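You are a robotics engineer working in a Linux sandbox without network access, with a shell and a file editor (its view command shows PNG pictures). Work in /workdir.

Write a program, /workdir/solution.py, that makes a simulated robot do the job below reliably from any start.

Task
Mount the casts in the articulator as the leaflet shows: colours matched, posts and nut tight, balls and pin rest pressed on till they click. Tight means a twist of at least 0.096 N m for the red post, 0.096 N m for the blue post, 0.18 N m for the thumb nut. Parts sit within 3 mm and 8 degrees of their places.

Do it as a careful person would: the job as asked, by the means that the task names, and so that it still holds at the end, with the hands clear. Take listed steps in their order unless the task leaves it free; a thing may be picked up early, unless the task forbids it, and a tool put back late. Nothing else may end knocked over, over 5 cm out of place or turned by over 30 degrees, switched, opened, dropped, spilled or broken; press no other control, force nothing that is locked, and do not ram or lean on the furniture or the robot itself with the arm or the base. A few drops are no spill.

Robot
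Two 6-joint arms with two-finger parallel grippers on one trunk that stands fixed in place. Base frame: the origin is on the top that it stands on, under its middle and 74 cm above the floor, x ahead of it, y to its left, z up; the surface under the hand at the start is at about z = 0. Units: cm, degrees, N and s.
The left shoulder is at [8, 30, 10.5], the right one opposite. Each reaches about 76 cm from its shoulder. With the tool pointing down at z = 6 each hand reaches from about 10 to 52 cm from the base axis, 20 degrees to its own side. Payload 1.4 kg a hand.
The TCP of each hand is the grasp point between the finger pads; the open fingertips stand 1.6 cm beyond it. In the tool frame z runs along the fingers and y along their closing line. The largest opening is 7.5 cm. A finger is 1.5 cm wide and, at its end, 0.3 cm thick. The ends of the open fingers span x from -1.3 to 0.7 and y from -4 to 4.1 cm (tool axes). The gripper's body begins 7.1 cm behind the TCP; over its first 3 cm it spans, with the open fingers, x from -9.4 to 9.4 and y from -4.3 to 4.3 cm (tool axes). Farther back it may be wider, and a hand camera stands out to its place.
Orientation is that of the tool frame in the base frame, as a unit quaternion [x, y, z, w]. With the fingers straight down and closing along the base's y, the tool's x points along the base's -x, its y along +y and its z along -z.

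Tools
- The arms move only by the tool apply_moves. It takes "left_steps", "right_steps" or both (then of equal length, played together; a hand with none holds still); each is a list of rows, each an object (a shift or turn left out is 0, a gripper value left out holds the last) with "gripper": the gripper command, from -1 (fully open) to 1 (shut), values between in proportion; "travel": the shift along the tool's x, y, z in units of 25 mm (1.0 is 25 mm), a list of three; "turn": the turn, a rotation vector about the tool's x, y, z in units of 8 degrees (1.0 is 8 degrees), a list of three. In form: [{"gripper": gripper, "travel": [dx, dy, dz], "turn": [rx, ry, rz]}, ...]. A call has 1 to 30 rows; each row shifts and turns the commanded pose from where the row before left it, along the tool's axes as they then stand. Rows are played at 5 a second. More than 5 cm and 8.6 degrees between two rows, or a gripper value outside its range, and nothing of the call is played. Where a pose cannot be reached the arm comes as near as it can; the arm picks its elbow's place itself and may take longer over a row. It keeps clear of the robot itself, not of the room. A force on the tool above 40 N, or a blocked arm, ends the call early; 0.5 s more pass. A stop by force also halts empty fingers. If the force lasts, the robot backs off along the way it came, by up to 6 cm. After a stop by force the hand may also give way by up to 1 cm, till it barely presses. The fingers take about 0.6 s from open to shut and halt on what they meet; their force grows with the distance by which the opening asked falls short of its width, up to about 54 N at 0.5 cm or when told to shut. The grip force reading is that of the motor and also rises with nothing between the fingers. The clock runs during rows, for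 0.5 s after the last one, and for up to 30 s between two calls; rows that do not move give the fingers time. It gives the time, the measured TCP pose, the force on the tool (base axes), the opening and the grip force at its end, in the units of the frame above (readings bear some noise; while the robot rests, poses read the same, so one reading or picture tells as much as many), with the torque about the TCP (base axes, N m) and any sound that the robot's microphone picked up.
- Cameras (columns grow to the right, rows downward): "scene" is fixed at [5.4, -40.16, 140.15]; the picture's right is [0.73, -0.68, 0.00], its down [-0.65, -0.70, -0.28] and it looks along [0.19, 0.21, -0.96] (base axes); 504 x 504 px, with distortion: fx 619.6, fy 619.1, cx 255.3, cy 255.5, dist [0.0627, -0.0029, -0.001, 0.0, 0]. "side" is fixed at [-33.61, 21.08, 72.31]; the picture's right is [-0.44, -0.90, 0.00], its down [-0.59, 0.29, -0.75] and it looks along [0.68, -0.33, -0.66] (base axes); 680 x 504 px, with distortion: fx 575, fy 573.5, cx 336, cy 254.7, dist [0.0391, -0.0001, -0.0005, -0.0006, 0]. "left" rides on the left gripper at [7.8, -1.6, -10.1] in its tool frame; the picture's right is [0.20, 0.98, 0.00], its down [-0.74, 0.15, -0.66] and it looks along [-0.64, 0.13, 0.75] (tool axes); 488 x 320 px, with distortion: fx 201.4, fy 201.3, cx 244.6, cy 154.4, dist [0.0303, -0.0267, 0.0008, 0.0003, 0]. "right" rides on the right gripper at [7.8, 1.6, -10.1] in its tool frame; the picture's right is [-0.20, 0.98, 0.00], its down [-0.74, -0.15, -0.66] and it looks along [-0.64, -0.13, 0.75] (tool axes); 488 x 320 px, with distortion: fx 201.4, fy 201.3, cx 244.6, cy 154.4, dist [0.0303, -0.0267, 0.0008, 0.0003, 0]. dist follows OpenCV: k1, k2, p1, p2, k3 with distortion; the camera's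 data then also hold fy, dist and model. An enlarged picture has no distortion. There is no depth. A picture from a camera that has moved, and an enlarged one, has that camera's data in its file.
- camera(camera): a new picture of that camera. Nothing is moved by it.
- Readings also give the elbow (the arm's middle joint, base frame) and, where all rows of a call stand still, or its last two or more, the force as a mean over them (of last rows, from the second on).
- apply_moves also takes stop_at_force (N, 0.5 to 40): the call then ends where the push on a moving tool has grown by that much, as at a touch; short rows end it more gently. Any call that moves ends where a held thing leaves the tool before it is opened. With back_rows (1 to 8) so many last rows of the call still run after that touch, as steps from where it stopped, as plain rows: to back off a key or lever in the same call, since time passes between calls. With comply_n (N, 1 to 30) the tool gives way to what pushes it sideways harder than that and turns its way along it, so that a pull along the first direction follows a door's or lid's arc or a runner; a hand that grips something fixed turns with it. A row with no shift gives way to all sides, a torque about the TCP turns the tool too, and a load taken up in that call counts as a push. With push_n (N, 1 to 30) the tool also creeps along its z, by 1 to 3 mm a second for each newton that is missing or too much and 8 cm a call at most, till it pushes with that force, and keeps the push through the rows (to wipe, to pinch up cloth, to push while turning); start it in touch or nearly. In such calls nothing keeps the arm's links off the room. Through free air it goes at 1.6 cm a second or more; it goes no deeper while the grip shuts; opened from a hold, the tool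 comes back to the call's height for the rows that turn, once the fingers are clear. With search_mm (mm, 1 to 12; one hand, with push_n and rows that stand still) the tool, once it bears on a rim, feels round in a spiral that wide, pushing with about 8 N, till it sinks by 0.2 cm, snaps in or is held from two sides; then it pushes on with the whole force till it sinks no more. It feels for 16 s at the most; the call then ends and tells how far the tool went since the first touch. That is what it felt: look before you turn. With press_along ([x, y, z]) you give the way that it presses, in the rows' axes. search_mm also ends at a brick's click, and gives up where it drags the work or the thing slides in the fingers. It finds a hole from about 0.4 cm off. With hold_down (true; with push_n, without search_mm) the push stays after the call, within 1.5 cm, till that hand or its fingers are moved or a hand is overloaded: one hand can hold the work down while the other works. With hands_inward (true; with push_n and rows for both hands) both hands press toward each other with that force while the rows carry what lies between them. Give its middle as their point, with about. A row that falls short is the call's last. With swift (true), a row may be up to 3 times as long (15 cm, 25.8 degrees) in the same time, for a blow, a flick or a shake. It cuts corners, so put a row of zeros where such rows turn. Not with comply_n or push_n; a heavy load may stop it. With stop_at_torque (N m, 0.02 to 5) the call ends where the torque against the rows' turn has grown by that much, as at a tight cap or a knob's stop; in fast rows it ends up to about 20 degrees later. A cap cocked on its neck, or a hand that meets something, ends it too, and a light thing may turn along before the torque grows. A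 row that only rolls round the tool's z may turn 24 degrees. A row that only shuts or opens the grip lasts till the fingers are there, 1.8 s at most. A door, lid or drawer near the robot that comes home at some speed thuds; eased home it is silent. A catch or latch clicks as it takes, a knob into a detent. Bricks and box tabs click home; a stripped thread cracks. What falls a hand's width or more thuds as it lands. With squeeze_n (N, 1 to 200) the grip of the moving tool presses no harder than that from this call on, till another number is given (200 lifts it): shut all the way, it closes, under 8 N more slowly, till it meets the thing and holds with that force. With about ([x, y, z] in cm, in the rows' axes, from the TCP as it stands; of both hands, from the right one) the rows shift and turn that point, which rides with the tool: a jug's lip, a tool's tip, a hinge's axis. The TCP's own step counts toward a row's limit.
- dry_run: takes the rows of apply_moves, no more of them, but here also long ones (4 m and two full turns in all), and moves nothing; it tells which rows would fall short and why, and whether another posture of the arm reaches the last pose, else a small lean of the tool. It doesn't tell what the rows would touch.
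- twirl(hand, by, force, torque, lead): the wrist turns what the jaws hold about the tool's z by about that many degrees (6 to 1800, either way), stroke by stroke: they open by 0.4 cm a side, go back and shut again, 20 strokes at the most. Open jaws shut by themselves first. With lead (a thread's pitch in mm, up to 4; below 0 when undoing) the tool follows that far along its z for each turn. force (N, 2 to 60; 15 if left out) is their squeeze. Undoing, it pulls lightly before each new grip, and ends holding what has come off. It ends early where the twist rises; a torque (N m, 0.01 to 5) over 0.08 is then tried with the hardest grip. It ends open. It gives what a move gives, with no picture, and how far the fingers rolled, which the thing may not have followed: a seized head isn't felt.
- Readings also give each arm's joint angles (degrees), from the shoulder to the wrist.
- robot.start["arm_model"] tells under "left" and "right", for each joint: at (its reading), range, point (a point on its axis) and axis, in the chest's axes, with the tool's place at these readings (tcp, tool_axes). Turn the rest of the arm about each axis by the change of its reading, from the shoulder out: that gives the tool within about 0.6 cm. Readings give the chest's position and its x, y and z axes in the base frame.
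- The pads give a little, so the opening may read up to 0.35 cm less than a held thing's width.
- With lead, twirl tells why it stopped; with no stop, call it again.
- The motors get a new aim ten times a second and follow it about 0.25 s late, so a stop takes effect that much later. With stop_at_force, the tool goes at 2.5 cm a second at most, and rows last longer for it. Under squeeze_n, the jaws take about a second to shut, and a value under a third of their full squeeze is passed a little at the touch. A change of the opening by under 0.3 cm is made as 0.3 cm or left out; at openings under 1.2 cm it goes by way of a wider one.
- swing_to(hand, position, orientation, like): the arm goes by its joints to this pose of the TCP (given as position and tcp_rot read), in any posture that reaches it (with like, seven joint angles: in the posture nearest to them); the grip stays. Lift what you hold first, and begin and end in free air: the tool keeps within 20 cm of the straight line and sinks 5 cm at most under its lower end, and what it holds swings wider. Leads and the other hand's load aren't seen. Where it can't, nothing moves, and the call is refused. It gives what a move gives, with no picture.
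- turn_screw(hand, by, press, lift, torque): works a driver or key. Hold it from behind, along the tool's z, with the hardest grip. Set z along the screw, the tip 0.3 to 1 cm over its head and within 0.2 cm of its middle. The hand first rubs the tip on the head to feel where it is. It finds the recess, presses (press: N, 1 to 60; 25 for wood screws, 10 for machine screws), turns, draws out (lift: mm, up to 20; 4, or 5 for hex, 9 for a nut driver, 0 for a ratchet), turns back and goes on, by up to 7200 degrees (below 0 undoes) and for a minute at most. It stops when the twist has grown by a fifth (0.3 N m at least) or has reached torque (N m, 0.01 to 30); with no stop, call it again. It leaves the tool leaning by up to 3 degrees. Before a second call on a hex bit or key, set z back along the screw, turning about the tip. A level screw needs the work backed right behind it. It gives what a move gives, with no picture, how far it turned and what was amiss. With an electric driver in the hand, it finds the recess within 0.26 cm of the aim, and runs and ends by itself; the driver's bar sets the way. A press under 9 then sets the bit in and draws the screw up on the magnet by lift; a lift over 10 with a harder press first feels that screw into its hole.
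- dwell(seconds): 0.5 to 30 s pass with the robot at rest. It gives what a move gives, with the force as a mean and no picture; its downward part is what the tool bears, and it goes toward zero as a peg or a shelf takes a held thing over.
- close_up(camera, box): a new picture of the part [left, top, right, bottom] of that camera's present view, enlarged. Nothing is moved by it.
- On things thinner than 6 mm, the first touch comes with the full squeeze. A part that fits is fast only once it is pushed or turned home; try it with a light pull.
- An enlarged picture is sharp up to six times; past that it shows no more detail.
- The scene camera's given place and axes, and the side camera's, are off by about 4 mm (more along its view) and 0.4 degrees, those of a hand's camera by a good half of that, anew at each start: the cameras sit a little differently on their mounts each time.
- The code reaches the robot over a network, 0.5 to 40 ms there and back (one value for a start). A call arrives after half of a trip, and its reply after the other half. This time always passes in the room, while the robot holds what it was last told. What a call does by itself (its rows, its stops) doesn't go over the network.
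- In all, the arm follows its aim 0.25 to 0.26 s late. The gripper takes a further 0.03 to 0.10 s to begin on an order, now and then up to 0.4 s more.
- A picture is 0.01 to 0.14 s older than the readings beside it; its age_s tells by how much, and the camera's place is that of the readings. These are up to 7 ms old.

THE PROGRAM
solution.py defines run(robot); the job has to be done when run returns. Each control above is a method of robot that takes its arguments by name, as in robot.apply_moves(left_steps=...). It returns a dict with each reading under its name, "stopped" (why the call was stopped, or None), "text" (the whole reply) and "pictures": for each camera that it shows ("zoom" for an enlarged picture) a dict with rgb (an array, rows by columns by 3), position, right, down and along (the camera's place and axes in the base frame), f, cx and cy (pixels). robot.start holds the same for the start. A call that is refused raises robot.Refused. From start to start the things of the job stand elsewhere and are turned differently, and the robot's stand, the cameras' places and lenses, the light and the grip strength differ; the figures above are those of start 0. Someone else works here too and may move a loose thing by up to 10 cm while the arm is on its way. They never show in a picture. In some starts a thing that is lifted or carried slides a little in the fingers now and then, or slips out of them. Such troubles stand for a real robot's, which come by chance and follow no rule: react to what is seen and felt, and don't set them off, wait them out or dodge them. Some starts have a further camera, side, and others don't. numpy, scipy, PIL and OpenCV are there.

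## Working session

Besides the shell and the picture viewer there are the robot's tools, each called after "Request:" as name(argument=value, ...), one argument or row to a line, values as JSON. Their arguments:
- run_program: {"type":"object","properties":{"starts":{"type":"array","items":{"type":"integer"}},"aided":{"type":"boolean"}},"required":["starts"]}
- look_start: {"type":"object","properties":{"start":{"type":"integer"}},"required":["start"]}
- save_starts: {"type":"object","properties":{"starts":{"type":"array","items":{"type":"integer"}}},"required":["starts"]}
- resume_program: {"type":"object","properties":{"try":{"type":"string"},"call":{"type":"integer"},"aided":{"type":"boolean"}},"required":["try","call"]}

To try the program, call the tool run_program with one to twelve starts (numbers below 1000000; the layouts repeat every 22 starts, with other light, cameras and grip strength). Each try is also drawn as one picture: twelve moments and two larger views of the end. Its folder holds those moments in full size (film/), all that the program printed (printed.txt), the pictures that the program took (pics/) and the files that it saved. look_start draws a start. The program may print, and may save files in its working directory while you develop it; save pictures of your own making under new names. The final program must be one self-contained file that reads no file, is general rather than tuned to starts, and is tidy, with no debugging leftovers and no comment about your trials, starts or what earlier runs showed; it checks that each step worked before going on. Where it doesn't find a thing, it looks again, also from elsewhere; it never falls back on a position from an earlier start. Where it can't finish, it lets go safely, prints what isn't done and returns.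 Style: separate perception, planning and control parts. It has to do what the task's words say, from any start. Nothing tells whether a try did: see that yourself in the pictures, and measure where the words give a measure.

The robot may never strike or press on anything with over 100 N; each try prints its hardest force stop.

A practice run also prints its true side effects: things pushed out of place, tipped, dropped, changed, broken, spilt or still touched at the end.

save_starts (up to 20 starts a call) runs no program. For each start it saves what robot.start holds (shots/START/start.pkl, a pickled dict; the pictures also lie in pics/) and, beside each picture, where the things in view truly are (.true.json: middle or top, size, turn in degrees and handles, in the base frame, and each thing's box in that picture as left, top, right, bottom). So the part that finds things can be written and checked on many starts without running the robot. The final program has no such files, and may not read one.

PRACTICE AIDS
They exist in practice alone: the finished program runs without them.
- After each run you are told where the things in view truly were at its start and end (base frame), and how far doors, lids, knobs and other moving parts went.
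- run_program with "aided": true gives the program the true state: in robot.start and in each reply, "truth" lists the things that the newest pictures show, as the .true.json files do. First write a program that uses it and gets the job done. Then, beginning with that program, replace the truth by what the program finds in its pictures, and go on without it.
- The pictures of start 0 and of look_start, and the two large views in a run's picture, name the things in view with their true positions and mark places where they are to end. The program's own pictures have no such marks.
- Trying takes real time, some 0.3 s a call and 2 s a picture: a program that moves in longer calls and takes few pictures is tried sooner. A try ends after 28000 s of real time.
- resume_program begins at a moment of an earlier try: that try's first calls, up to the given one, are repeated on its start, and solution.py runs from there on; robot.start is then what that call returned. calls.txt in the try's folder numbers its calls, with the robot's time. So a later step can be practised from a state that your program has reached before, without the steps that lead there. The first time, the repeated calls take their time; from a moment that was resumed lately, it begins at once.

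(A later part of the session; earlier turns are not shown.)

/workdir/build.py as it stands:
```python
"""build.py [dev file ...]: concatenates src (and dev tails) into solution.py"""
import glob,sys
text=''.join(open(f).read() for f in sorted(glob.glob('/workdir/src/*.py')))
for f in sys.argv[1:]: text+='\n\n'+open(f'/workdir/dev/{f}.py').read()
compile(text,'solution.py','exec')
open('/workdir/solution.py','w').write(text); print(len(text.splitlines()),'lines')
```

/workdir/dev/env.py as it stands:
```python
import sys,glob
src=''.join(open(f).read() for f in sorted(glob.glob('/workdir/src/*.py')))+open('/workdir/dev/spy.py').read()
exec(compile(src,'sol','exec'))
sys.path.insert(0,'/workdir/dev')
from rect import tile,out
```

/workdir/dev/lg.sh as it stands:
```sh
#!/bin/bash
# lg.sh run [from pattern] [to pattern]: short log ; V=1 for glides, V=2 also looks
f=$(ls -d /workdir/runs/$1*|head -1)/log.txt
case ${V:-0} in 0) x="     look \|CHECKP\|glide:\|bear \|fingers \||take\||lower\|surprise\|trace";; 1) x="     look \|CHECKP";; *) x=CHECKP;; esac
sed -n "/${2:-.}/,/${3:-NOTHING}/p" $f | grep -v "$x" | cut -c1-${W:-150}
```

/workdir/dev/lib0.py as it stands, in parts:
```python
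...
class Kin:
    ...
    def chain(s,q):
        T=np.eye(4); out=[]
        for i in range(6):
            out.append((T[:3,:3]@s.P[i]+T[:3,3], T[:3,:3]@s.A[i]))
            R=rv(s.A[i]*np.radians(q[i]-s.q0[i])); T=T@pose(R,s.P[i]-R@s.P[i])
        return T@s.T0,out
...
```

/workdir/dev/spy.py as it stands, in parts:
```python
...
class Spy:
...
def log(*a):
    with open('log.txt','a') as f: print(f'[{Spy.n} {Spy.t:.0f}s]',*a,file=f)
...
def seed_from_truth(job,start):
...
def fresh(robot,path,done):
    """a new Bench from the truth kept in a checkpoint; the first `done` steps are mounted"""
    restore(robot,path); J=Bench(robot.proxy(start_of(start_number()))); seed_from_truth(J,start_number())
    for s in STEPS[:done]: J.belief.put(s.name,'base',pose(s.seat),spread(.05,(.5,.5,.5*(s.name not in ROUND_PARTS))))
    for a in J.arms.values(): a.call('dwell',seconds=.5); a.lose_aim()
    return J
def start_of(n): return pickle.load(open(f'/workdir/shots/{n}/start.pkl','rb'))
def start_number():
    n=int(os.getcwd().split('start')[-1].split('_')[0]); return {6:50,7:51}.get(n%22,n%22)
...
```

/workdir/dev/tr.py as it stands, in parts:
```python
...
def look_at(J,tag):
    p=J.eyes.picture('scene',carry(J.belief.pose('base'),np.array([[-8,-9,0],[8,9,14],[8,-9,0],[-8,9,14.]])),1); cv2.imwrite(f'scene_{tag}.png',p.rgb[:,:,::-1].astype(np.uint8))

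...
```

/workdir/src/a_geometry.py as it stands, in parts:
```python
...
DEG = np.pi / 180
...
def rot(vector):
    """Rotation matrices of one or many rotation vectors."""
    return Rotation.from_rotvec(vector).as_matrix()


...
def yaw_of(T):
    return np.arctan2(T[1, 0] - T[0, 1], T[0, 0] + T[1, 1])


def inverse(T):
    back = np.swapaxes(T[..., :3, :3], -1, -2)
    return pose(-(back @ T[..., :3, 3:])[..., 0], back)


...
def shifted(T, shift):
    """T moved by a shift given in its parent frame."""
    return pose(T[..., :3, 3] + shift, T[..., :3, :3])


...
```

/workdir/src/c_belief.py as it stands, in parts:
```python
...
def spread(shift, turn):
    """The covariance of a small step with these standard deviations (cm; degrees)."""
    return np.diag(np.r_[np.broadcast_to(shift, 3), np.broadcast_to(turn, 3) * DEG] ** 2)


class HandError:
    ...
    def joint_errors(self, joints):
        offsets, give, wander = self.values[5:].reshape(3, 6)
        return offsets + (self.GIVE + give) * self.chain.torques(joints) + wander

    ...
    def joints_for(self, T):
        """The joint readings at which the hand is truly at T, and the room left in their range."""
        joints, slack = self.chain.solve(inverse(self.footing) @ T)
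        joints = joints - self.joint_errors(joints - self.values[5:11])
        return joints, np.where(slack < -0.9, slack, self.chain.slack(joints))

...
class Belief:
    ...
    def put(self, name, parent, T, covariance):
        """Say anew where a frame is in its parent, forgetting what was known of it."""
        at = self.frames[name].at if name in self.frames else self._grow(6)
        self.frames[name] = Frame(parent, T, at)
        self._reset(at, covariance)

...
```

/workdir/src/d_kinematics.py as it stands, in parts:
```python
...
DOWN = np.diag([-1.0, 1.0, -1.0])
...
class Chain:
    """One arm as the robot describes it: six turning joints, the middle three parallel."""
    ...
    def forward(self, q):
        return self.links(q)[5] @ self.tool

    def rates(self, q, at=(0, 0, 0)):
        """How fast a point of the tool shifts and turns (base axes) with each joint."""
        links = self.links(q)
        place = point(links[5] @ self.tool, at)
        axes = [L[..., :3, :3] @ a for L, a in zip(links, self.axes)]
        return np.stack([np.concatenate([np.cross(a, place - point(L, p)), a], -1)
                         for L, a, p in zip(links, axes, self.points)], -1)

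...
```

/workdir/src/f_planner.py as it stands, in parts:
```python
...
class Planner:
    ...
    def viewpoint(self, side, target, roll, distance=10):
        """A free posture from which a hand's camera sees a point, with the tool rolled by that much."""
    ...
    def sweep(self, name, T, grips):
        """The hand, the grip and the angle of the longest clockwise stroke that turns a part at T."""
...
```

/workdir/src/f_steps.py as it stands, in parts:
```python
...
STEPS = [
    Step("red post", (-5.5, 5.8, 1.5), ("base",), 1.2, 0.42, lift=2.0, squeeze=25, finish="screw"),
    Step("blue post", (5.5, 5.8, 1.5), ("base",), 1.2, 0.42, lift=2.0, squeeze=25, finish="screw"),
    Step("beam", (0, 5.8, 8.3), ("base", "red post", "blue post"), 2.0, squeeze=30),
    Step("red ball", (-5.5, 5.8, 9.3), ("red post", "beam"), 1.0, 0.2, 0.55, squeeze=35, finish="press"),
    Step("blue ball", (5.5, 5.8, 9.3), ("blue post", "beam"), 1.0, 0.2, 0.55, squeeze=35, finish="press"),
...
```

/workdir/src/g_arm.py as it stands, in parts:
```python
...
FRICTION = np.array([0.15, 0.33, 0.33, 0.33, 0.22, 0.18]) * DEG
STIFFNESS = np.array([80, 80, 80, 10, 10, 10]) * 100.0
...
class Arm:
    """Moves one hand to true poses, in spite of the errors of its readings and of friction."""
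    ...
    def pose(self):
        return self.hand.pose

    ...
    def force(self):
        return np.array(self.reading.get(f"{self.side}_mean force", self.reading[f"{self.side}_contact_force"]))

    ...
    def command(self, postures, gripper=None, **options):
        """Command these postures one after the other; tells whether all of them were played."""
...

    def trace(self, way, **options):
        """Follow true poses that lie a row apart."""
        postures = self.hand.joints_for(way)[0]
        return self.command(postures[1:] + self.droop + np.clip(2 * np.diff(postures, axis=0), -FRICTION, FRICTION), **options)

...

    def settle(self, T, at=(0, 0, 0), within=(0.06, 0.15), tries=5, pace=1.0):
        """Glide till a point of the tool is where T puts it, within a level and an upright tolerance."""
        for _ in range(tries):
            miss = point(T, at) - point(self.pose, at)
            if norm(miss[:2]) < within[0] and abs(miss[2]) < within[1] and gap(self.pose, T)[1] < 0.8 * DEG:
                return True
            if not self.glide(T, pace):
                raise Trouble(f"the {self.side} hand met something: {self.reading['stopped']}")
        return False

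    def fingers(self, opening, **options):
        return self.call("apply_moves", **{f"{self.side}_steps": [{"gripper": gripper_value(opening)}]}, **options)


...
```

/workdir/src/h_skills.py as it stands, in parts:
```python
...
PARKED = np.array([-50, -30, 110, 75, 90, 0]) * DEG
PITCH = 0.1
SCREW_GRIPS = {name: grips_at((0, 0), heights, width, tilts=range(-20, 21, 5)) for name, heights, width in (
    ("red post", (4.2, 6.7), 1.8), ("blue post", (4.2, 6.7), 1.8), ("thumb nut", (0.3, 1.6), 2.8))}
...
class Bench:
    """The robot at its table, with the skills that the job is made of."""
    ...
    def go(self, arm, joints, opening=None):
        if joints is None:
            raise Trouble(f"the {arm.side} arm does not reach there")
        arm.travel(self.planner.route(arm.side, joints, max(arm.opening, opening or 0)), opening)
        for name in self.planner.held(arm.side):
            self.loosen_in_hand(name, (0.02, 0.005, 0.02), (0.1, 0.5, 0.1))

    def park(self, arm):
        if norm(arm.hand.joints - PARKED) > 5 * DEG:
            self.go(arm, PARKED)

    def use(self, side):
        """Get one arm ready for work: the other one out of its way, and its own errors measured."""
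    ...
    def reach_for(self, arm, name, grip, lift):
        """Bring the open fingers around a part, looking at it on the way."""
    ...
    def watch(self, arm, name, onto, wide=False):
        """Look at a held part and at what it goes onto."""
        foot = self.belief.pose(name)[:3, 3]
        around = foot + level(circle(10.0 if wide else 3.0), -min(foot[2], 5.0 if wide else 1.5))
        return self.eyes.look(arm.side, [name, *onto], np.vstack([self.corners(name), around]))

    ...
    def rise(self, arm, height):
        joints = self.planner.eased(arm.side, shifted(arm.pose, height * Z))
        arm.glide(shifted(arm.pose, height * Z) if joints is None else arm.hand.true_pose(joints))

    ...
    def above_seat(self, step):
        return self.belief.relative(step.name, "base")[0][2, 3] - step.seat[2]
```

```bash
cd /workdir; V=1 W=190 dev/lg.sh 026 | grep -v surprise | awk '/trace Tz/{tz=$5; next} {print $0, "Tz",tz}' | sed 's/green p/g/;s/lower c/l/;s/wax bit/w/;s/upper c/u/;s/upper a/A/;s/thumb n/N/'; grep -i -n "turn\|went\|nut" runs/026_start16/printed.txt | head
```

```text
[889 1150s]    sweep [right grip(tilt -5) 3.46] Tz 
[889 1150s] calibrate right Tz 
[896 1165s]    cal [ 0.12 -0.19  0.1 ] [-0.3  -0.21 -0.09  0.   -0.16  0.42 -0.74  0.26] mount [  7.81   1.55 -10.01] Tz 
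[904 1172s]   truth Nut [18.9, -3.4, 13.0] yaw -145.0 tilt 0 [12.2, 13.8] belief [19.01 -3.24 12.92] yaw 101.7 tilt 0.1 Tz 
[905 1173s]    fingers 2.67 51.1 {'squeeze_n': 200} Tz 
[906 1174s]    hand 138 base 102 g 100 l 98 w 95 u 92 orange  90 A 101 N -169 [12.2, 13.8] [10.9, 12.5] [10.1, 13.2] 0 Tz -0.01
[907 1176s]    hand 115 base 102 g 100 l 98 w 95 u 92 orange  90 A 101 N 167 [12.2, 13.8] [10.9, 12.5] [10.1, 13.2] 0 Tz 0.1
[908 1177s]    hand 91 base 102 g 100 l 98 w 95 u 92 orange  90 A 102 N 144 [12.2, 13.8] [10.8, 12.6] [10.1, 13.2] 1 Tz 0.08
[909 1178s]    hand 67 base 102 g 100 l 98 w 95 u 92 orange  90 A 102 N 120 [12.2, 13.8] [10.8, 12.6] [10.1, 13.2] 1 Tz 0.11
[910 1179s]    hand 43 base 102 g 100 l 98 w 95 u 92 orange  90 A 101 N 96 [12.2, 13.8] [10.8, 12.6] [10.1, 13.2] 0 Tz 0.07
[911 1180s]    hand 20 base 102 g 100 l 98 w 95 u 92 orange  90 A 101 N 73 [12.2, 13.8] [10.8, 12.5] [10.1, 13.2] 0 Tz 0.08
[912 1181s]    hand -4 base 102 g 100 l 98 w 95 u 92 orange  90 A 102 N 49 [12.2, 13.8] [10.8, 12.5] [10.1, 13.2] 0 Tz 0.11
[913 1182s]    hand -28 base 102 g 100 l 98 w 95 u 92 orange  90 A 101 N 25 [12.2, 13.8] [10.8, 12.5] [10.1, 13.2] 0 Tz 0.04
[914 1183s]    hand -36 base 102 g 100 l 98 w 95 u 92 orange  90 A 102 N 17 [12.2, 13.8] [10.8, 12.5] [10.1, 13.2] 0 Tz 0.09
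[915 1184s]    fingers 4.09 0.1 {} Tz 0.09
[915 1184s]    open base 102 g 100 l 98 w 95 u 92 orange  90 A 102 N 17 [12.2, 13.8] [10.8, 12.5] [10.1, 13.2] 0 Tz 0.09
[918 1191s]    fingers 2.7 51.2 {'squeeze_n': 200} Tz -0.03
[919 1192s]    hand 138 base 102 g 100 l 98 w 95 u 92 orange  90 A 101 N -6 [12.1, 13.8] [10.8, 12.5] [10.1, 13.2] 0 Tz 0.04
[920 1193s]    hand 114 base 102 g 100 l 98 w 95 u 92 orange  90 A 101 N -30 [12.1, 13.8] [10.8, 12.5] [10.1, 13.2] 0 Tz 0.1
[921 1194s]    hand 91 base 102 g 100 l 98 w 95 u 92 orange  90 A 102 N -54 [12.1, 13.7] [10.8, 12.5] [10.1, 13.2] 0 Tz 0.08
[922 1196s]    hand 67 base 102 g 100 l 98 w 95 u 92 orange  90 A 102 N -77 [12.1, 13.8] [10.8, 12.5] [10.1, 13.2] 0 Tz 0.13
[923 1197s]    hand 43 base 102 g 100 l 98 w 95 u 92 orange  90 A 101 N -101 [12.1, 13.7] [10.8, 12.5] [10.1, 13.2] 0 Tz 0.06
[924 1198s]    hand 20 base 102 g 100 l 98 w 95 u 92 orange  90 A 101 N -125 [12.1, 13.8] [10.8, 12.5] [10.1, 13.2] 0 Tz 0.11
[925 1199s]    hand -4 base 102 g 100 l 98 w 95 u 92 orange  90 A 101 N -149 [12.1, 13.7] [10.8, 12.5] [10.1, 13.2] 0 Tz 0.11
[926 1200s]    hand -28 base 102 g 100 l 98 w 95 u 92 orange  90 A 101 N -172 [12.1, 13.7] [10.9, 12.5] [10.1, 13.2] 0 Tz 0.05
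[927 1201s]    hand -36 base 102 g 100 l 98 w 95 u 92 orange  90 A 101 N 180 [12.1, 13.7] [10.9, 12.5] [10.1, 13.2] 0 Tz 0.04
[928 1202s]    fingers 4.12 0.1 {} Tz 0.04
[928 1202s]    open base 102 g 100 l 98 w 95 u 92 orange  90 A 101 N 180 [12.1, 13.7] [10.8, 12.5] [10.1, 13.2] 0 Tz 0.04
[931 1208s]    fingers 2.7 50.8 {'squeeze_n': 200} Tz -0.04
[932 1210s]    hand 138 base 102 g 100 l 98 w 95 u 92 orange  90 A 101 N 157 [12.1, 13.7] [10.8, 12.5] [10.1, 13.2] 0 Tz 0.12
[933 1211s]    hand 115 base 102 g 100 l 98 w 95 u 92 orange  90 A 101 N 134 [12.1, 13.7] [10.8, 12.5] [10.1, 13.2] 0 Tz 0.08
[934 1212s]    hand 91 base 102 g 100 l 98 w 95 u 92 orange  90 A 101 N 110 [12.1, 13.7] [10.8, 12.5] [10.1, 13.2] 0 Tz 0.04
[935 1213s]    hand 67 base 102 g 100 l 98 w 95 u 92 orange  90 A 101 N 86 [12.1, 13.7] [10.8, 12.5] [10.1, 13.2] 0 Tz 0.1
[936 1214s]    hand 43 base 102 g 100 l 98 w 95 u 92 orange  90 A 101 N 62 [12.1, 13.7] [10.8, 12.5] [10.1, 13.2] 0 Tz 0.1
[937 1215s]    hand 20 base 102 g 100 l 98 w 95 u 92 orange  90 A 101 N 39 [12.1, 13.7] [10.8, 12.5] [10.1, 13.2] 0 Tz 0.09
[938 1216s]    hand -4 base 102 g 100 l 98 w 95 u 92 orange  90 A 101 N 15 [12.1, 13.7] [10.8, 12.5] [10.1, 13.2] 0 Tz 0.08
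[939 1218s]    hand -28 base 102 g 100 l 98 w 95 u 92 orange  90 A 101 N -9 [12.1, 13.7] [10.8, 12.6] [10.1, 13.2] 1 Tz 0.09
[940 1218s]    hand -35 base 102 g 100 l 98 w 95 u 92 orange  90 A 101 N -17 [12.1, 13.7] [10.8, 12.6] [10.2, 13.3] 1 Tz 0.13
[941 1219s]    fingers 4.09 0.0 {} Tz 0.13
[941 1219s]    open base 102 g 100 l 98 w 95 u 92 orange  90 A 101 N -16 [12.0, 13.7] [10.8, 12.5] [10.1, 13.2] 0 Tz 0.13
[944 1226s]    fingers 2.7 51.3 {'squeeze_n': 200} Tz -0.07
[945 1227s]    hand 140 base 102 g 100 l 98 w 95 u 91 orange  90 A 100 N -38 [12.0, 13.7] [10.8, 12.5] [10.1, 13.2] 0 Tz 0.43
[946 1228s]    hand 117 base 102 g 100 l 98 w 95 u 91 orange  89 A 100 N -49 [12.0, 13.7] [10.8, 12.5] [10.1, 13.2] 0 Tz 0.46
[947 1229s]    hand 94 base 102 g 100 l 98 w 95 u 91 orange  89 A 100 N -51 [12.0, 13.7] [10.8, 12.5] [10.1, 13.2] 0 Tz 0.42
[948 1230s]    hand 70 base 102 g 100 l 98 w 95 u 91 orange  89 A 100 N -52 [12.0, 13.7] [10.8, 12.5] [10.2, 13.2] 0 Tz 0.45
[949 1232s]    hand 46 base 102 g 100 l 98 w 95 u 91 orange  89 A 100 N -52 [12.0, 13.7] [10.8, 12.5] [10.1, 13.2] 0 Tz 0.42
[950 1233s]    hand 22 base 102 g 100 l 98 w 95 u 91 orange  89 A 100 N -53 [12.0, 13.7] [10.8, 12.5] [10.1, 13.2] 0 Tz 0.48
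[951 1234s]    hand -2 base 102 g 100 l 98 w 95 u 91 orange  89 A 100 N -54 [12.0, 13.7] [10.8, 12.5] [10.1, 13.2] 0 Tz 0.49
[952 1235s]    hand -26 base 102 g 100 l 98 w 95 u 91 orange  89 A 100 N -54 [12.0, 13.7] [10.8, 12.5] [10.2, 13.2] 0 Tz 0.43
[953 1236s]    hand -34 base 102 g 100 l 98 w 95 u 91 orange  89 A 100 N -54 [12.1, 13.7] [10.8, 12.5] [10.2, 13.2] 0 Tz 0.43
[954 1236s]    back 3 hand -33 base 102 g 100 l 98 w 95 u 92 orange  90 A 101 N -54 [12.0, 13.7] [10.8, 12.5] [10.1, 13.2] 0 Tz -0.05
[955 1237s]    back 6 hand -31 base 102 g 100 l 98 w 95 u 92 orange  92 A 103 N -52 [12.1, 13.7] [10.8, 12.5] [10.2, 13.2] 0 Tz -0.17
[956 1238s]    back 9 hand -29 base 102 g 100 l 98 w 96 u 93 orange  92 A 103 N -51 [12.1, 13.7] [10.9, 12.5] [10.2, 13.2] 0 Tz -0.26
[957 1239s]    back 12 hand -27 base 102 g 100 l 98 w 96 u 93 orange  92 A 103 N -50 [12.1, 13.7] [10.9, 12.5] [10.2, 13.2] 0 Tz -0.4
[958 1239s]    back 15 hand -24 base 102 g 100 l 98 w 96 u 93 orange  92 A 103 N -47 [12.1, 13.7] [10.9, 12.5] [10.2, 13.2] 0 Tz -0.36
[959 1240s]    back 18 hand -21 base 102 g 100 l 99 w 96 u 93 orange  92 A 103 N -44 [12.1, 13.7] [10.9, 12.5] [10.2, 13.2] 0 Tz -0.37
[960 1241s]    back 21 hand -18 base 102 g 100 l 99 w 96 u 93 orange  92 A 103 N -41 [12.1, 13.7] [10.9, 12.5] [10.2, 13.2] 0 Tz -0.33
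[961 1242s]    fingers 4.06 0.1 {} Tz -0.33
[961 1242s]    open base 102 g 100 l 98 w 96 u 93 orange  91 A 102 N -41 [12.0, 13.7] [10.8, 12.5] [10.2, 13.2] 0 Tz -0.33
[962 1243s]    up base 102 g 100 l 98 w 96 u 93 orange  91 A 102 N -41 [12.0, 13.7] [10.8, 12.5] [10.2, 13.2] 0 Tz -0.33
```

```bash
cd /workdir
python3 - <<'E'
p='src/g_arm.py'; s=open(p).read()
old=s[s.index("    def trace(self"):s.index("    def settle(self")]
new='''    def _give(self, joints, at, force):
        """How far the command must lie beyond postures for a point of the tool to push down with a force."""
        return -force * self.chain.rates(joints + self.hand.joint_errors(joints), at)[..., 2, :] / STIFFNESS

    def trace(self, way, push=0.0, **options):
        """Follow true poses that lie a row apart, pushing down with a force."""
        postures = self.hand.joints_for(way)[0]
        lead = self.droop + np.clip(2 * np.diff(postures, axis=0), -FRICTION, FRICTION)
        return self.command(postures[1:] + lead + self._give(postures[1:], (0, 0, 0), push), **options)

    def bear_down(self, T, at, force):
        """Aim at the true pose T, and so far beyond it that a point of the tool pushes down with that force."""
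        joints = self.hand.joints_for(T)[0]
        return self.command([joints + self.droop + self._give(joints, at, force)] * 2)

'''
open(p,'w').write(s.replace(old,new))
E
cat > dev/x2.py <<'E'
def yaws(tag,arm):
    t=Spy.truth
    log('  ',tag,'hand %.0f'%(yaw_of(arm.pose@DOWN_T)/DEG),*[f"{n[0]} {t[n]['yaw']:.0f}" for n in('base','green plate','lower cast','wax bite','upper cast','orange plate','upper arm','thumb nut')],t['thumb nut']['foot_top_z'][0],t['orange plate']['centre'],t['orange plate']['tilt'],'z %.2f'%arm.pose[2,3],arm.force,'Tz',arm.reading['right_wrist_torque'][2])
def run(robot):
    robot=Spy(robot); J=fresh(robot,'/workdir/runs/025_start16/cp_f13.pkl',14)
    step=STEPS[13]; name=step.name
    J.belief.put(name,'base',pose((0,0,12.2)),spread(.1,(.5,.5,0)))
    def axis(): return J.belief.pose("base") @ pose(np.add(step.seat, (0, 0, J.above_seat(step))))
    side, grip, angle = J.planner.sweep(name, axis(), SCREW_GRIPS[name])
    arm = J.use(side)
    J.reach_for(arm, name, replace(grip, pose=inverse(J.belief.pose(name)) @ axis() @ grip.pose), 0.6)
    def ways():
        fractions = np.linspace(0, 1, int(angle / (8 * DEG)) + 2)
        return axis() @ pose(np.outer(fractions * angle * PITCH / (2 * np.pi), -Z), rot(np.outer(fractions * angle, -Z))) @ grip.pose
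    way=ways(); arm.trace(way[:9]); arm.fingers(0, squeeze_n=200); yaws('shut',arm)
    for a in range(8,0,-1):
        arm.trace(way[a:a+1].repeat(2,0) if False else way[[a,a-1]]); yaws('ccw',arm)
    for k in range(5):
        arm.fingers(0, squeeze_n=200); way=ways()
        arm.trace(way[[0,0,0]],8); yaws('push',arm)
        for a in range(0,len(way)-1,5):
            arm.trace(way[a:a+6],8); yaws('cw',arm)
            tight=arm.reading['right_wrist_torque'][2]>.35
            if tight: break
        arm.trace(way[[min(a+5,len(way)-1)]*2],0)
        arm.fingers(grip.opening); yaws('open',arm)
        if tight: break
        arm.trace(shifted(way[::-1], 0.1 * Z))
        J.watch(arm, name, step.onto)
        arm.settle(axis() @ grip.pose, within=(0.15, 0.15), tries=2)
    J.rise(arm,2.5); yaws('up',arm); look_at(J,'end')
DOWN_T=pose(rotation=DOWN)
E
python3 build.py spy tr x2
```

```text
2098 lines
```

Request:
resume_program(
  try="025_start16",
  call=887,
  aided=true,
)

```text
start 16: the program ran to its end; ended at 1244 s after 73 calls; force stops 0; side effects: none; picture: runs/027_start16/film.png
truly, at the start (base frame, cm): articulator base middle [19.6, -3.1, 1.4], turned 102.0 degrees; cross beam middle [31.6, 15.5, 0.5], turned -85.0 degrees; green mounting plate middle [21.0, -18.6, 0.8], turned 132.0 degrees; lower cast middle [20.6, -29.6, 1.9], turned -117.0 degrees; wax bite middle [29.7, -41.5, 0.5], turned 132.0 degrees; upper cast middle [40.8, -10.6, 2.2], turned -45.0 degrees; orange mounting plate middle [41.9, -21.2, 1.5], turned 17.0 degrees; upper arm middle [44.2, 20.0, 0.8], turned -110.0 degrees; incisal pin middle [23.9, 11.1, 7.0], turned -99.0 degrees; red post middle [25.6, 21.3, 5.2], turned -99.0 degrees;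 red hinge ball middle [33.8, -31.8, 0.9], turned 81.0 degrees; blue post middle [24.8, 16.1, 5.2], turned -99.0 degrees; blue hinge ball middle [39.2, 6.5, 0.9], turned -116.0 degrees; pin rest middle [36.3, 42.5, 0.6], turned -133.0 degrees; thumb nut middle [40.2, -44.1, 0.8], turned -70.0 degrees; parts board middle [24.8, 16.1, 2.1], turned -99.0 degrees
truly, at the end (base frame, cm): articulator base middle [19.6, -3.1, 1.4], turned 102.0 degrees; cross beam middle [13.2, -4.4, 8.8], turned -78.0 degrees; green mounting plate middle [18.9, -3.2, 2.3], turned 100.0 degrees; lower cast middle [18.9, -3.2, 4.4], turned 98.0 degrees; wax bite middle [18.5, -3.3, 6.3], turned 96.0 degrees; upper cast middle [18.9, -3.3, 8.6], turned 95.0 degrees; orange mounting plate middle [18.9, -3.3, 11.7], turned 94.0 degrees; upper arm middle [19.3, -3.2, 11.6], turned 101.0 degrees; incisal pin middle [25.6, -1.9, 8.5], turned -114.0 degrees; red post middle [14.4, -9.8, 5.9], turned -40.0 degrees; red hinge ball middle [14.4, -9.8, 10.6], turned -78.0 degrees; blue post middle [12.1, 1.0, 5.9], turned 170.0 degrees; blue hinge ball middle [12.1, 1.0, 10.6], turned 104.0 degrees; pin rest middle [25.6, -1.8, 2.1], turned 135.0 degrees; thumb nut middle [18.9, -3.3, 12.8], turned -45.0 degrees; parts board middle [24.8, 16.1, 2.1], turned -99.0 degrees
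```

```bash
cd /workdir; W=190 dev/lg.sh 027
```

```text
[889 1150s]    sweep [right grip(tilt -5) 3.46]
[889 1150s] calibrate right
[896 1164s]    cal [ 0.15 -0.13  0.04] [-0.3  -0.29 -0.18  0.05 -0.18  0.38 -0.89  0.12] mount [  7.88   1.55 -10.09]
[906 1172s]   truth thumb nut [18.9, -3.4, 13.0] yaw -145.0 tilt 0 [12.2, 13.8] belief [19.01 -3.26 12.92] yaw 101.7 tilt 0.2
[908 1175s]    shut hand 98 b 102 g 100 l 98 w 95 u 92 o 90 u 101 t -145 12.2 [18.9, -3.4, 11.7] 0 z 13.96 [-1.28 -1.99 -0.36] Tz 0.07
[909 1176s]    ccw hand 106 b 102 g 100 l 98 w 97 u 94 o 94 u 101 t -138 12.2 [19.0, -3.4, 11.7] 0 z 13.98 [3.1 5.5 2.6] Tz -0.05
[910 1177s]    ccw hand 114 b 102 g 100 l 98 w 97 u 94 o 96 u 102 t -130 12.2 [19.0, -3.4, 11.7] 0 z 13.98 [-1.2 -1.7 -0.8] Tz -0.08
[911 1178s]    ccw hand 122 b 102 g 100 l 99 w 97 u 95 o 97 u 102 t -122 12.2 [18.9, -3.4, 11.6] 0 z 13.97 [1.  3.2 3. ] Tz -0.07
[912 1178s]    ccw hand 129 b 102 g 100 l 99 w 98 u 98 o 99 u 102 t -114 12.2 [18.9, -3.4, 11.7] 0 z 13.98 [0.8 0.9 0.6] Tz -0.04
[913 1179s]    ccw hand 138 b 102 g 100 l 99 w 98 u 98 o 100 u 102 t -106 12.2 [18.9, -3.4, 11.7] 0 z 13.99 [1.1 2.9 0.7] Tz -0.1
[914 1180s]    ccw hand 146 b 102 g 100 l 99 w 98 u 98 o 100 u 102 t -98 12.2 [18.9, -3.4, 11.7] 0 z 13.98 [-1.4 -3.1 -1.5] Tz -0.1
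[915 1181s]    ccw hand 153 b 102 g 100 l 99 w 98 u 99 o 101 u 102 t -90 12.2 [18.9, -3.4, 11.7] 0 z 14.01 [ 0.5 -0.4  0.7] Tz -0.07
[916 1181s]    ccw hand 162 b 102 g 100 l 99 w 98 u 99 o 101 u 102 t -82 12.2 [18.9, -3.4, 11.7] 0 z 14.03 [2.7 3.9 1.9] Tz -0.07
[918 1183s]    push hand 162 b 102 g 100 l 99 w 99 u 99 o 101 u 102 t -82 12.2 [18.9, -3.4, 11.6] 0 z 13.90 [0.2 0.1 6.7] Tz 0.04
[919 1184s]    cw hand 122 b 102 g 100 l 99 w 98 u 99 o 100 u 102 t -121 12.2 [18.9, -3.4, 11.6] 0 z 13.93 [-1.1 -2.2  6.6] Tz 0.06
[920 1186s]    cw hand 83 b 102 g 100 l 99 w 98 u 98 o 100 u 102 t -161 12.2 [18.9, -3.3, 11.6] 0 z 13.89 [-0.6 -1.9  5.8] Tz 0.06
[921 1188s]    cw hand 43 b 102 g 100 l 99 w 98 u 98 o 99 u 102 t 159 12.2 [18.9, -3.3, 11.6] 0 z 13.89 [0.9 3.6 8.5] Tz 0.08
[922 1189s]    cw hand 3 b 102 g 100 l 98 w 97 u 98 o 99 u 101 t 120 12.2 [18.9, -3.3, 11.6] 0 z 13.85 [0.9 1.8 8.4] Tz 0.07
[923 1191s]    cw hand -36 b 102 g 100 l 98 w 97 u 97 o 98 u 101 t 80 12.1 [18.9, -3.4, 11.6] 0 z 13.86 [0.6 1.7 7.8] Tz 0.06
[925 1193s]    open hand -36 b 102 g 100 l 98 w 97 u 97 o 98 u 101 t 80 12.2 [18.9, -3.3, 11.6] 0 z 13.91 [0.42 0.65 0.18] Tz 0.0
[929 1201s]    push hand 162 b 102 g 100 l 98 w 97 u 97 o 98 u 101 t 80 12.2 [18.9, -3.4, 11.6] 0 z 13.98 [-0.7  0.6  8.3] Tz 0.01
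[930 1202s]    cw hand 122 b 102 g 100 l 98 w 97 u 97 o 98 u 101 t 41 12.1 [18.9, -3.3, 11.6] 0 z 13.96 [-0.1 -2.3  4.8] Tz 0.03
[931 1204s]    cw hand 83 b 102 g 100 l 98 w 97 u 97 o 97 u 101 t 1 12.1 [18.9, -3.3, 11.6] 0 z 13.97 [ 1.   3.  10.3] Tz 0.11
[932 1205s]    cw hand 43 b 102 g 100 l 98 w 97 u 96 o 97 u 101 t -38 12.1 [18.9, -3.3, 11.6] 0 z 13.95 [0.2 0.6 8.2] Tz 0.08
[933 1207s]    cw hand 3 b 102 g 100 l 98 w 97 u 96 o 97 u 101 t -78 12.1 [18.9, -3.3, 11.6] 0 z 13.91 [-2.3 -2.6  4.7] Tz 0.09
[934 1208s]    cw hand -36 b 102 g 100 l 98 w 97 u 96 o 96 u 101 t -117 12.1 [18.9, -3.3, 11.6] 0 z 13.93 [2.7 3.7 8.6] Tz 0.13
[936 1210s]    open hand -36 b 102 g 100 l 98 w 97 u 96 o 96 u 101 t -118 12.1 [18.9, -3.3, 11.6] 0 z 13.99 [-0.72 -0.42 -0.15] Tz -0.04
[940 1218s]    push hand 162 b 102 g 100 l 98 w 97 u 96 o 96 u 101 t -118 12.1 [18.9, -3.3, 11.6] 0 z 14.00 [ 0.1 -0.1  6.8] Tz -0.01
[941 1219s]    cw hand 122 b 102 g 100 l 98 w 97 u 96 o 96 u 101 t -157 12.1 [18.9, -3.3, 11.6] 0 z 13.97 [-1.2 -3.3  4.6] Tz 0.05
[942 1221s]    cw hand 83 b 102 g 100 l 98 w 96 u 96 o 96 u 101 t 163 12.1 [18.9, -3.3, 11.6] 0 z 13.97 [-1.8 -5.9  3.5] Tz 0.1
[943 1222s]    cw hand 43 b 102 g 100 l 98 w 96 u 95 o 95 u 101 t 124 12.1 [18.9, -3.3, 11.6] 0 z 13.95 [-0.6 -0.8  5.2] Tz 0.08
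[944 1224s]    cw hand 4 b 102 g 100 l 98 w 96 u 95 o 95 u 101 t 85 12.1 [18.9, -3.3, 11.6] 0 z 13.95 [-2.6 -2.7  3.8] Tz 0.06
[945 1225s]    cw hand -36 b 102 g 100 l 98 w 96 u 95 o 95 u 101 t 45 12.0 [18.9, -3.3, 11.6] 0 z 13.91 [0.3 1.6 7.5] Tz 0.12
[947 1227s]    open hand -36 b 102 g 100 l 98 w 96 u 95 o 95 u 101 t 45 12.1 [18.9, -3.3, 11.6] 0 z 14.02 [-1.24 -2.37 -1.72] Tz 0.03
[953 1236s]    push hand 162 b 102 g 100 l 98 w 96 u 95 o 95 u 101 t 45 12.0 [18.9, -3.4, 11.6] 0 z 13.92 [1.3 0.9 7.7] Tz -0.02
[954 1238s]    cw hand 122 b 102 g 100 l 98 w 96 u 95 o 95 u 101 t 6 12.0 [18.9, -3.3, 11.6] 0 z 13.91 [-1.4 -5.3  4.8] Tz 0.12
[955 1239s]    cw hand 85 b 102 g 100 l 98 w 96 u 95 o 94 u 101 t -32 12.0 [18.9, -3.3, 11.6] 0 z 13.90 [0.5 0.3 6.8] Tz 0.3
[956 1241s]    cw hand 46 b 102 g 100 l 98 w 96 u 95 o 94 u 100 t -46 12.0 [18.9, -3.3, 11.6] 0 z 13.85 [ 0.  -0.9  6.1] Tz 0.41
[958 1243s]    open hand 46 b 102 g 100 l 98 w 96 u 95 o 94 u 101 t -45 12.0 [18.9, -3.3, 11.7] 0 z 13.89 [ 0.17 -0.17  0.14] Tz 0.01
[959 1244s]    up hand 46 b 102 g 100 l 98 w 96 u 95 o 94 u 101 t -45 12.0 [18.9, -3.3, 11.7] 0 z 16.47 [-1.8 -2.9 -3.1] Tz 0.03
```

```bash
cd /workdir
cat dev/rect.py; python3 - <<'E'
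import cv2,numpy as np,glob
ims=[]
for n in (0,1,4,5,15,50):
    f=glob.glob(f'/workdir/shots/{n}/pics/*scene.png')[0]; im=cv2.imread(f); cv2.putText(im,str(n),(4,16),0,.55,(255,0,255),2); ims.append(im)
cv2.imwrite('/workdir/pics/m1.png',np.vstack([np.hstack(ims[:3]),np.hstack(ims[3:])]))
E
```

```text
from lib0 import *
def load(run): return pickle.load(open(f'/workdir/runs/{run}/log.pkl','rb'))
def rect(p,T,xr,yr,ppc=60,grid=1,plane='xy',off=0):
    xs=np.arange(xr[0],xr[1],1/ppc); ys=np.arange(yr[1],yr[0],-1/ppc)
    X,Y=np.meshgrid(xs,ys); Z=np.full_like(X,off)
    L={'xy':(X,Y,Z),'xz':(X,Z,Y),'yz':(Z,X,Y)}[plane]
    P=np.stack(L,-1)@T[:3,:3].T+T[:3,3]
    uv=proj(p,P).astype(np.float32)
    im=cv2.remap(np.ascontiguousarray(p['rgb'][:,:,::-1]),uv[...,0]-.5,uv[...,1]-.5,cv2.INTER_CUBIC)
    for x in np.arange(np.ceil(xr[0]/grid)*grid,xr[1],grid):
        for y in np.arange(np.ceil(yr[0]/grid)*grid,yr[1],grid):
            u=int(round((x-xr[0])*ppc)); v=int(round((yr[1]-y)*ppc))
            cv2.circle(im,(u,v),1 if (abs(x)+abs(y))>1e-6 else 3,(0,255,255),-1)
    return im
def tile(ims,n):
    h=max(i.shape[0] for i in ims); w=max(i.shape[1] for i in ims)
    ims=[cv2.copyMakeBorder(i,0,h-i.shape[0],0,w-i.shape[1],0) for i in ims]
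    while len(ims)%n: ims.append(np.zeros_like(ims[0]))
    return np.vstack([np.hstack(ims[i:i+n]) for i in range(0,len(ims),n)])
def out(im,name='m1'): cv2.imwrite(f'/workdir/pics/{name}.png',im)
def truthT(e,name=None):
    t=[t for t in e['truth'] if t['name']==(name or e['tag'])][0]
    return pose(rz(t['yaw']),t['centre'][:2]+[0])
```

View /workdir/pics/m1.png

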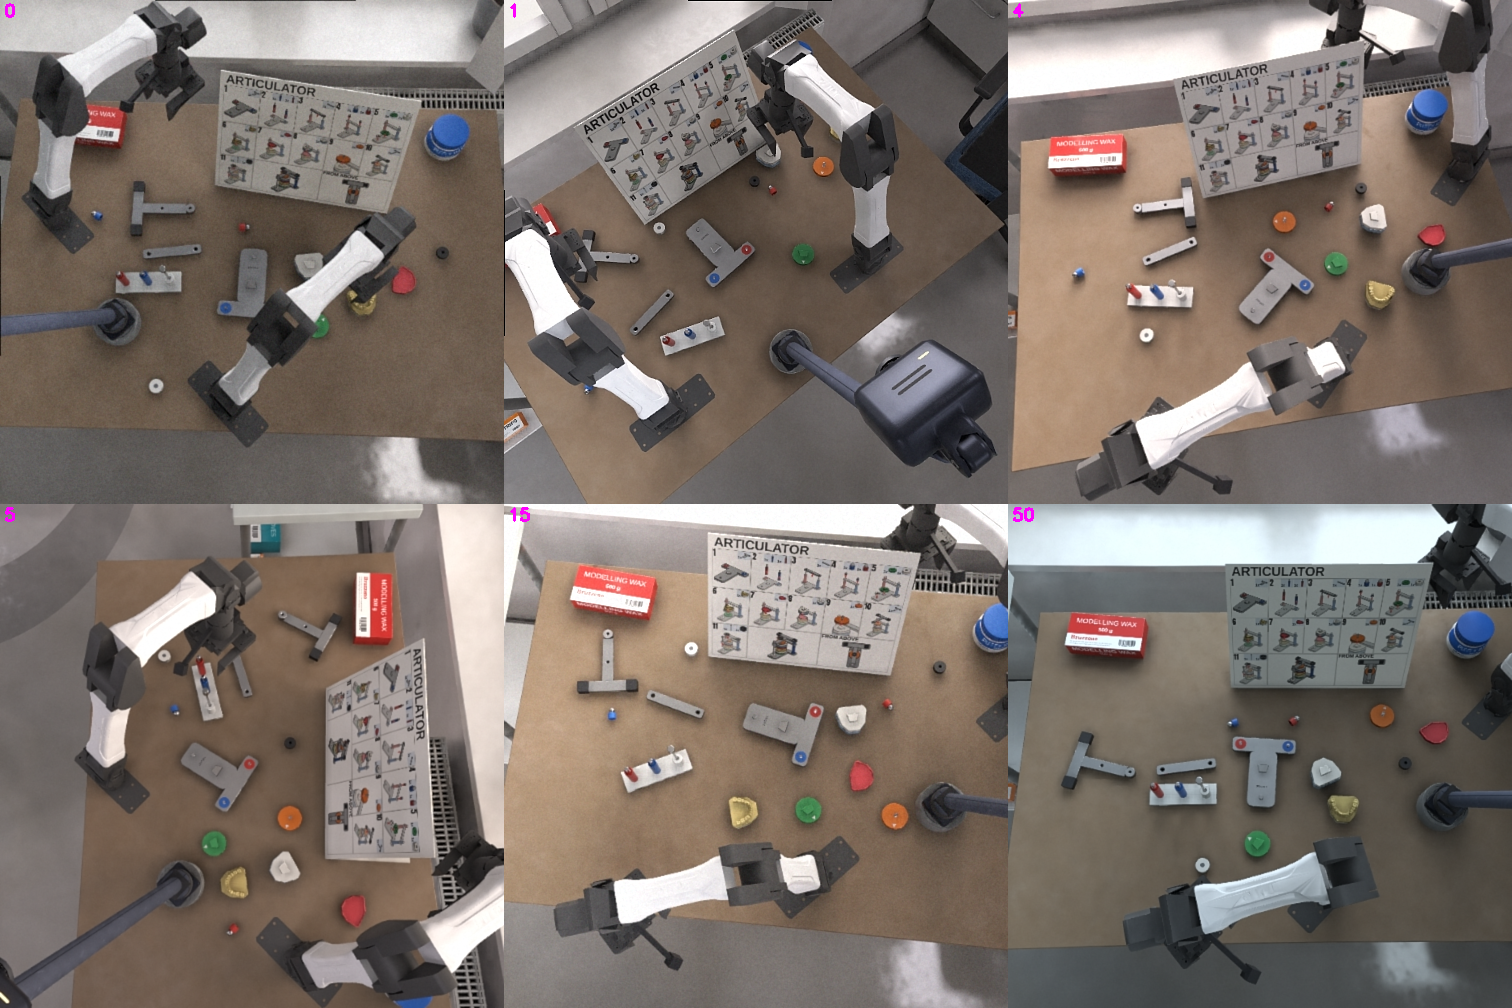

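```bash
cd /workdir
cat > dev/x3.py <<'E'
def run(robot):
    robot=Spy(robot); J=Bench(robot); seed_from_truth(J,start_number()); D={'start':robot.start,'truth0':dict(Spy.truth)}
    def full(c):
        w,h=J.eyes.lenses[c].size; return robot.close_up(camera=c,box=[0,0,int(w),int(h)])['pictures']['zoom']
    D['first']=full('scene')
    for a in J.arms.values(): J.park(a)
    D['parked']=a.reading; D['over']=full('scene'); D['tiles']={}
    for i in range(6):
        for j in range(6):
            D['tiles'][i,j]=robot.close_up(camera='scene',box=[84*j,84*i,84*j+84,84*i+84])['pictures']['zoom']
    D['truth']=dict(Spy.truth); D['hand']=[]
    for side,s in(('left',1),('right',-1)):
        arm=J.arms[side]
        for tg in((20,0,0),(38,s*30,0)):
            q=J.planner.viewpoint(side,np.array(tg,float),0,18)
            if q is not None:
                try: J.go(arm,q); D['hand'].append((side,full(side),arm.reading))
                except Trouble as e: log(e)
        J.park(arm)
    pickle.dump(D,open('data.pkl','wb'))
E
python3 build.py spy x3; python3 - <<'E'
exec(open('/workdir/dev/env.py').read())
st=start_of(0); c=Chain(st['arm_model']['left'],np.array(st['chest position']))
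print(c.forward(PARKED), c.limits/DEG)
for n in [0,1,2,3,4,5,50,51]+list(range(8,22)):
    s=start_of(n); print(n,s['left_position'],s['right_position'],s['pictures']['scene']['position'],round(s['pictures']['scene']['f']))
E
df -h /workdir | tail -1
```

```text
2031 lines
[[-0.58 -0.77  0.27 17.59]
 [-0.69  0.64  0.32 43.83]
 [-0.42  0.   -0.91 19.88]
 [ 0.    0.    0.    1.  ]] [[-148.  173.]
 [ -88.  118.]
 [   2.  175.]
 [ -88.   88.]
 [   2.  178.]
 [-118.  118.]]
0 [39.89, 29.64, 12.23] [39.88, -29.61, 11.88] [  5.4  -40.16 140.15] 620
1 [39.77, 29.74, 12.43] [39.69, -29.67, 12.61] [ -1.35  10.77 109.5 ] 438
2 [30.68, 29.7, 12.39] [38.11, -40.61, 11.82] [ 57.15   4.13 112.12] 538
3 [21.74, 61.96, 11.07] [38.04, -40.7, 11.95] [ 15.03  59.3  147.03] 654
4 [18.84, 63.05, 11.89] [39.93, -30.0, 12.48] [ 11.03  49.14 105.69] 460
5 [39.92, 29.69, 12.14] [37.86, -40.79, 12.42] [ 12.16 -11.58 109.5 ] 463
50 [16.21, 53.58, 13.11] [29.48, -37.72, 12.62] [ 10.31  46.32 115.64] 523
51 [39.74, 29.99, 10.35] [40.08, -29.7, 11.67] [ 11.99 -24.24 107.33] 460
8 [39.73, 29.61, 12.02] [37.88, -40.85, 12.66] [ 46.23  41.99 148.71] 650
9 [19.09, 62.88, 12.1] [40.0, -30.01, 11.9] [ -6.38  23.65 108.03] 545
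10 [39.66, 29.62, 11.39] [37.9, -40.73, 12.11] [ 41.37  -9.99 111.61] 508
11 [39.83, 29.61, 11.2] [39.81, -29.68, 11.9] [  0.13  43.82 138.31] 673
12 [39.71, 29.68, 10.51] [40.09, -29.64, 11.69] [ 32.61 -25.56 110.82] 426
13 [39.84, 29.66, 12.37] [39.69, -29.6, 12.68] [-27.31  31.96 143.74] 673
14 [39.8, 29.66, 11.21] [38.02, -40.66, 11.87] [ 22.72  37.5  108.65] 411
15 [18.76, 63.03, 11.06] [39.94, -29.92, 11.76] [  3.6   46.18 145.42] 673
16 [39.62, 29.67, 11.27] [39.88, -29.62, 11.91] [ -0.53  24.08 107.32] 466
17 [39.76, 29.6, 10.55] [39.96, -29.66, 12.85] [-33.84  26.64 141.26] 666
18 [40.01, 29.97, 10.74] [39.85, -29.68, 11.72] [ 17.49   9.8  110.21] 449
19 [39.88, 29.59, 11.67] [39.74, -29.61, 11.94] [ 29.17  34.57 147.51] 558
20 [38.84, 22.02, 12.09] [37.9, -40.6, 12.71] [  7.16  18.9  110.  ] 322
21 [18.75, 52.86, 11.56] [37.88, -40.72, 12.05] [ 19.31  36.32 112.69] 519
/dev/vda        252G  3.3G   78G   5% /
```

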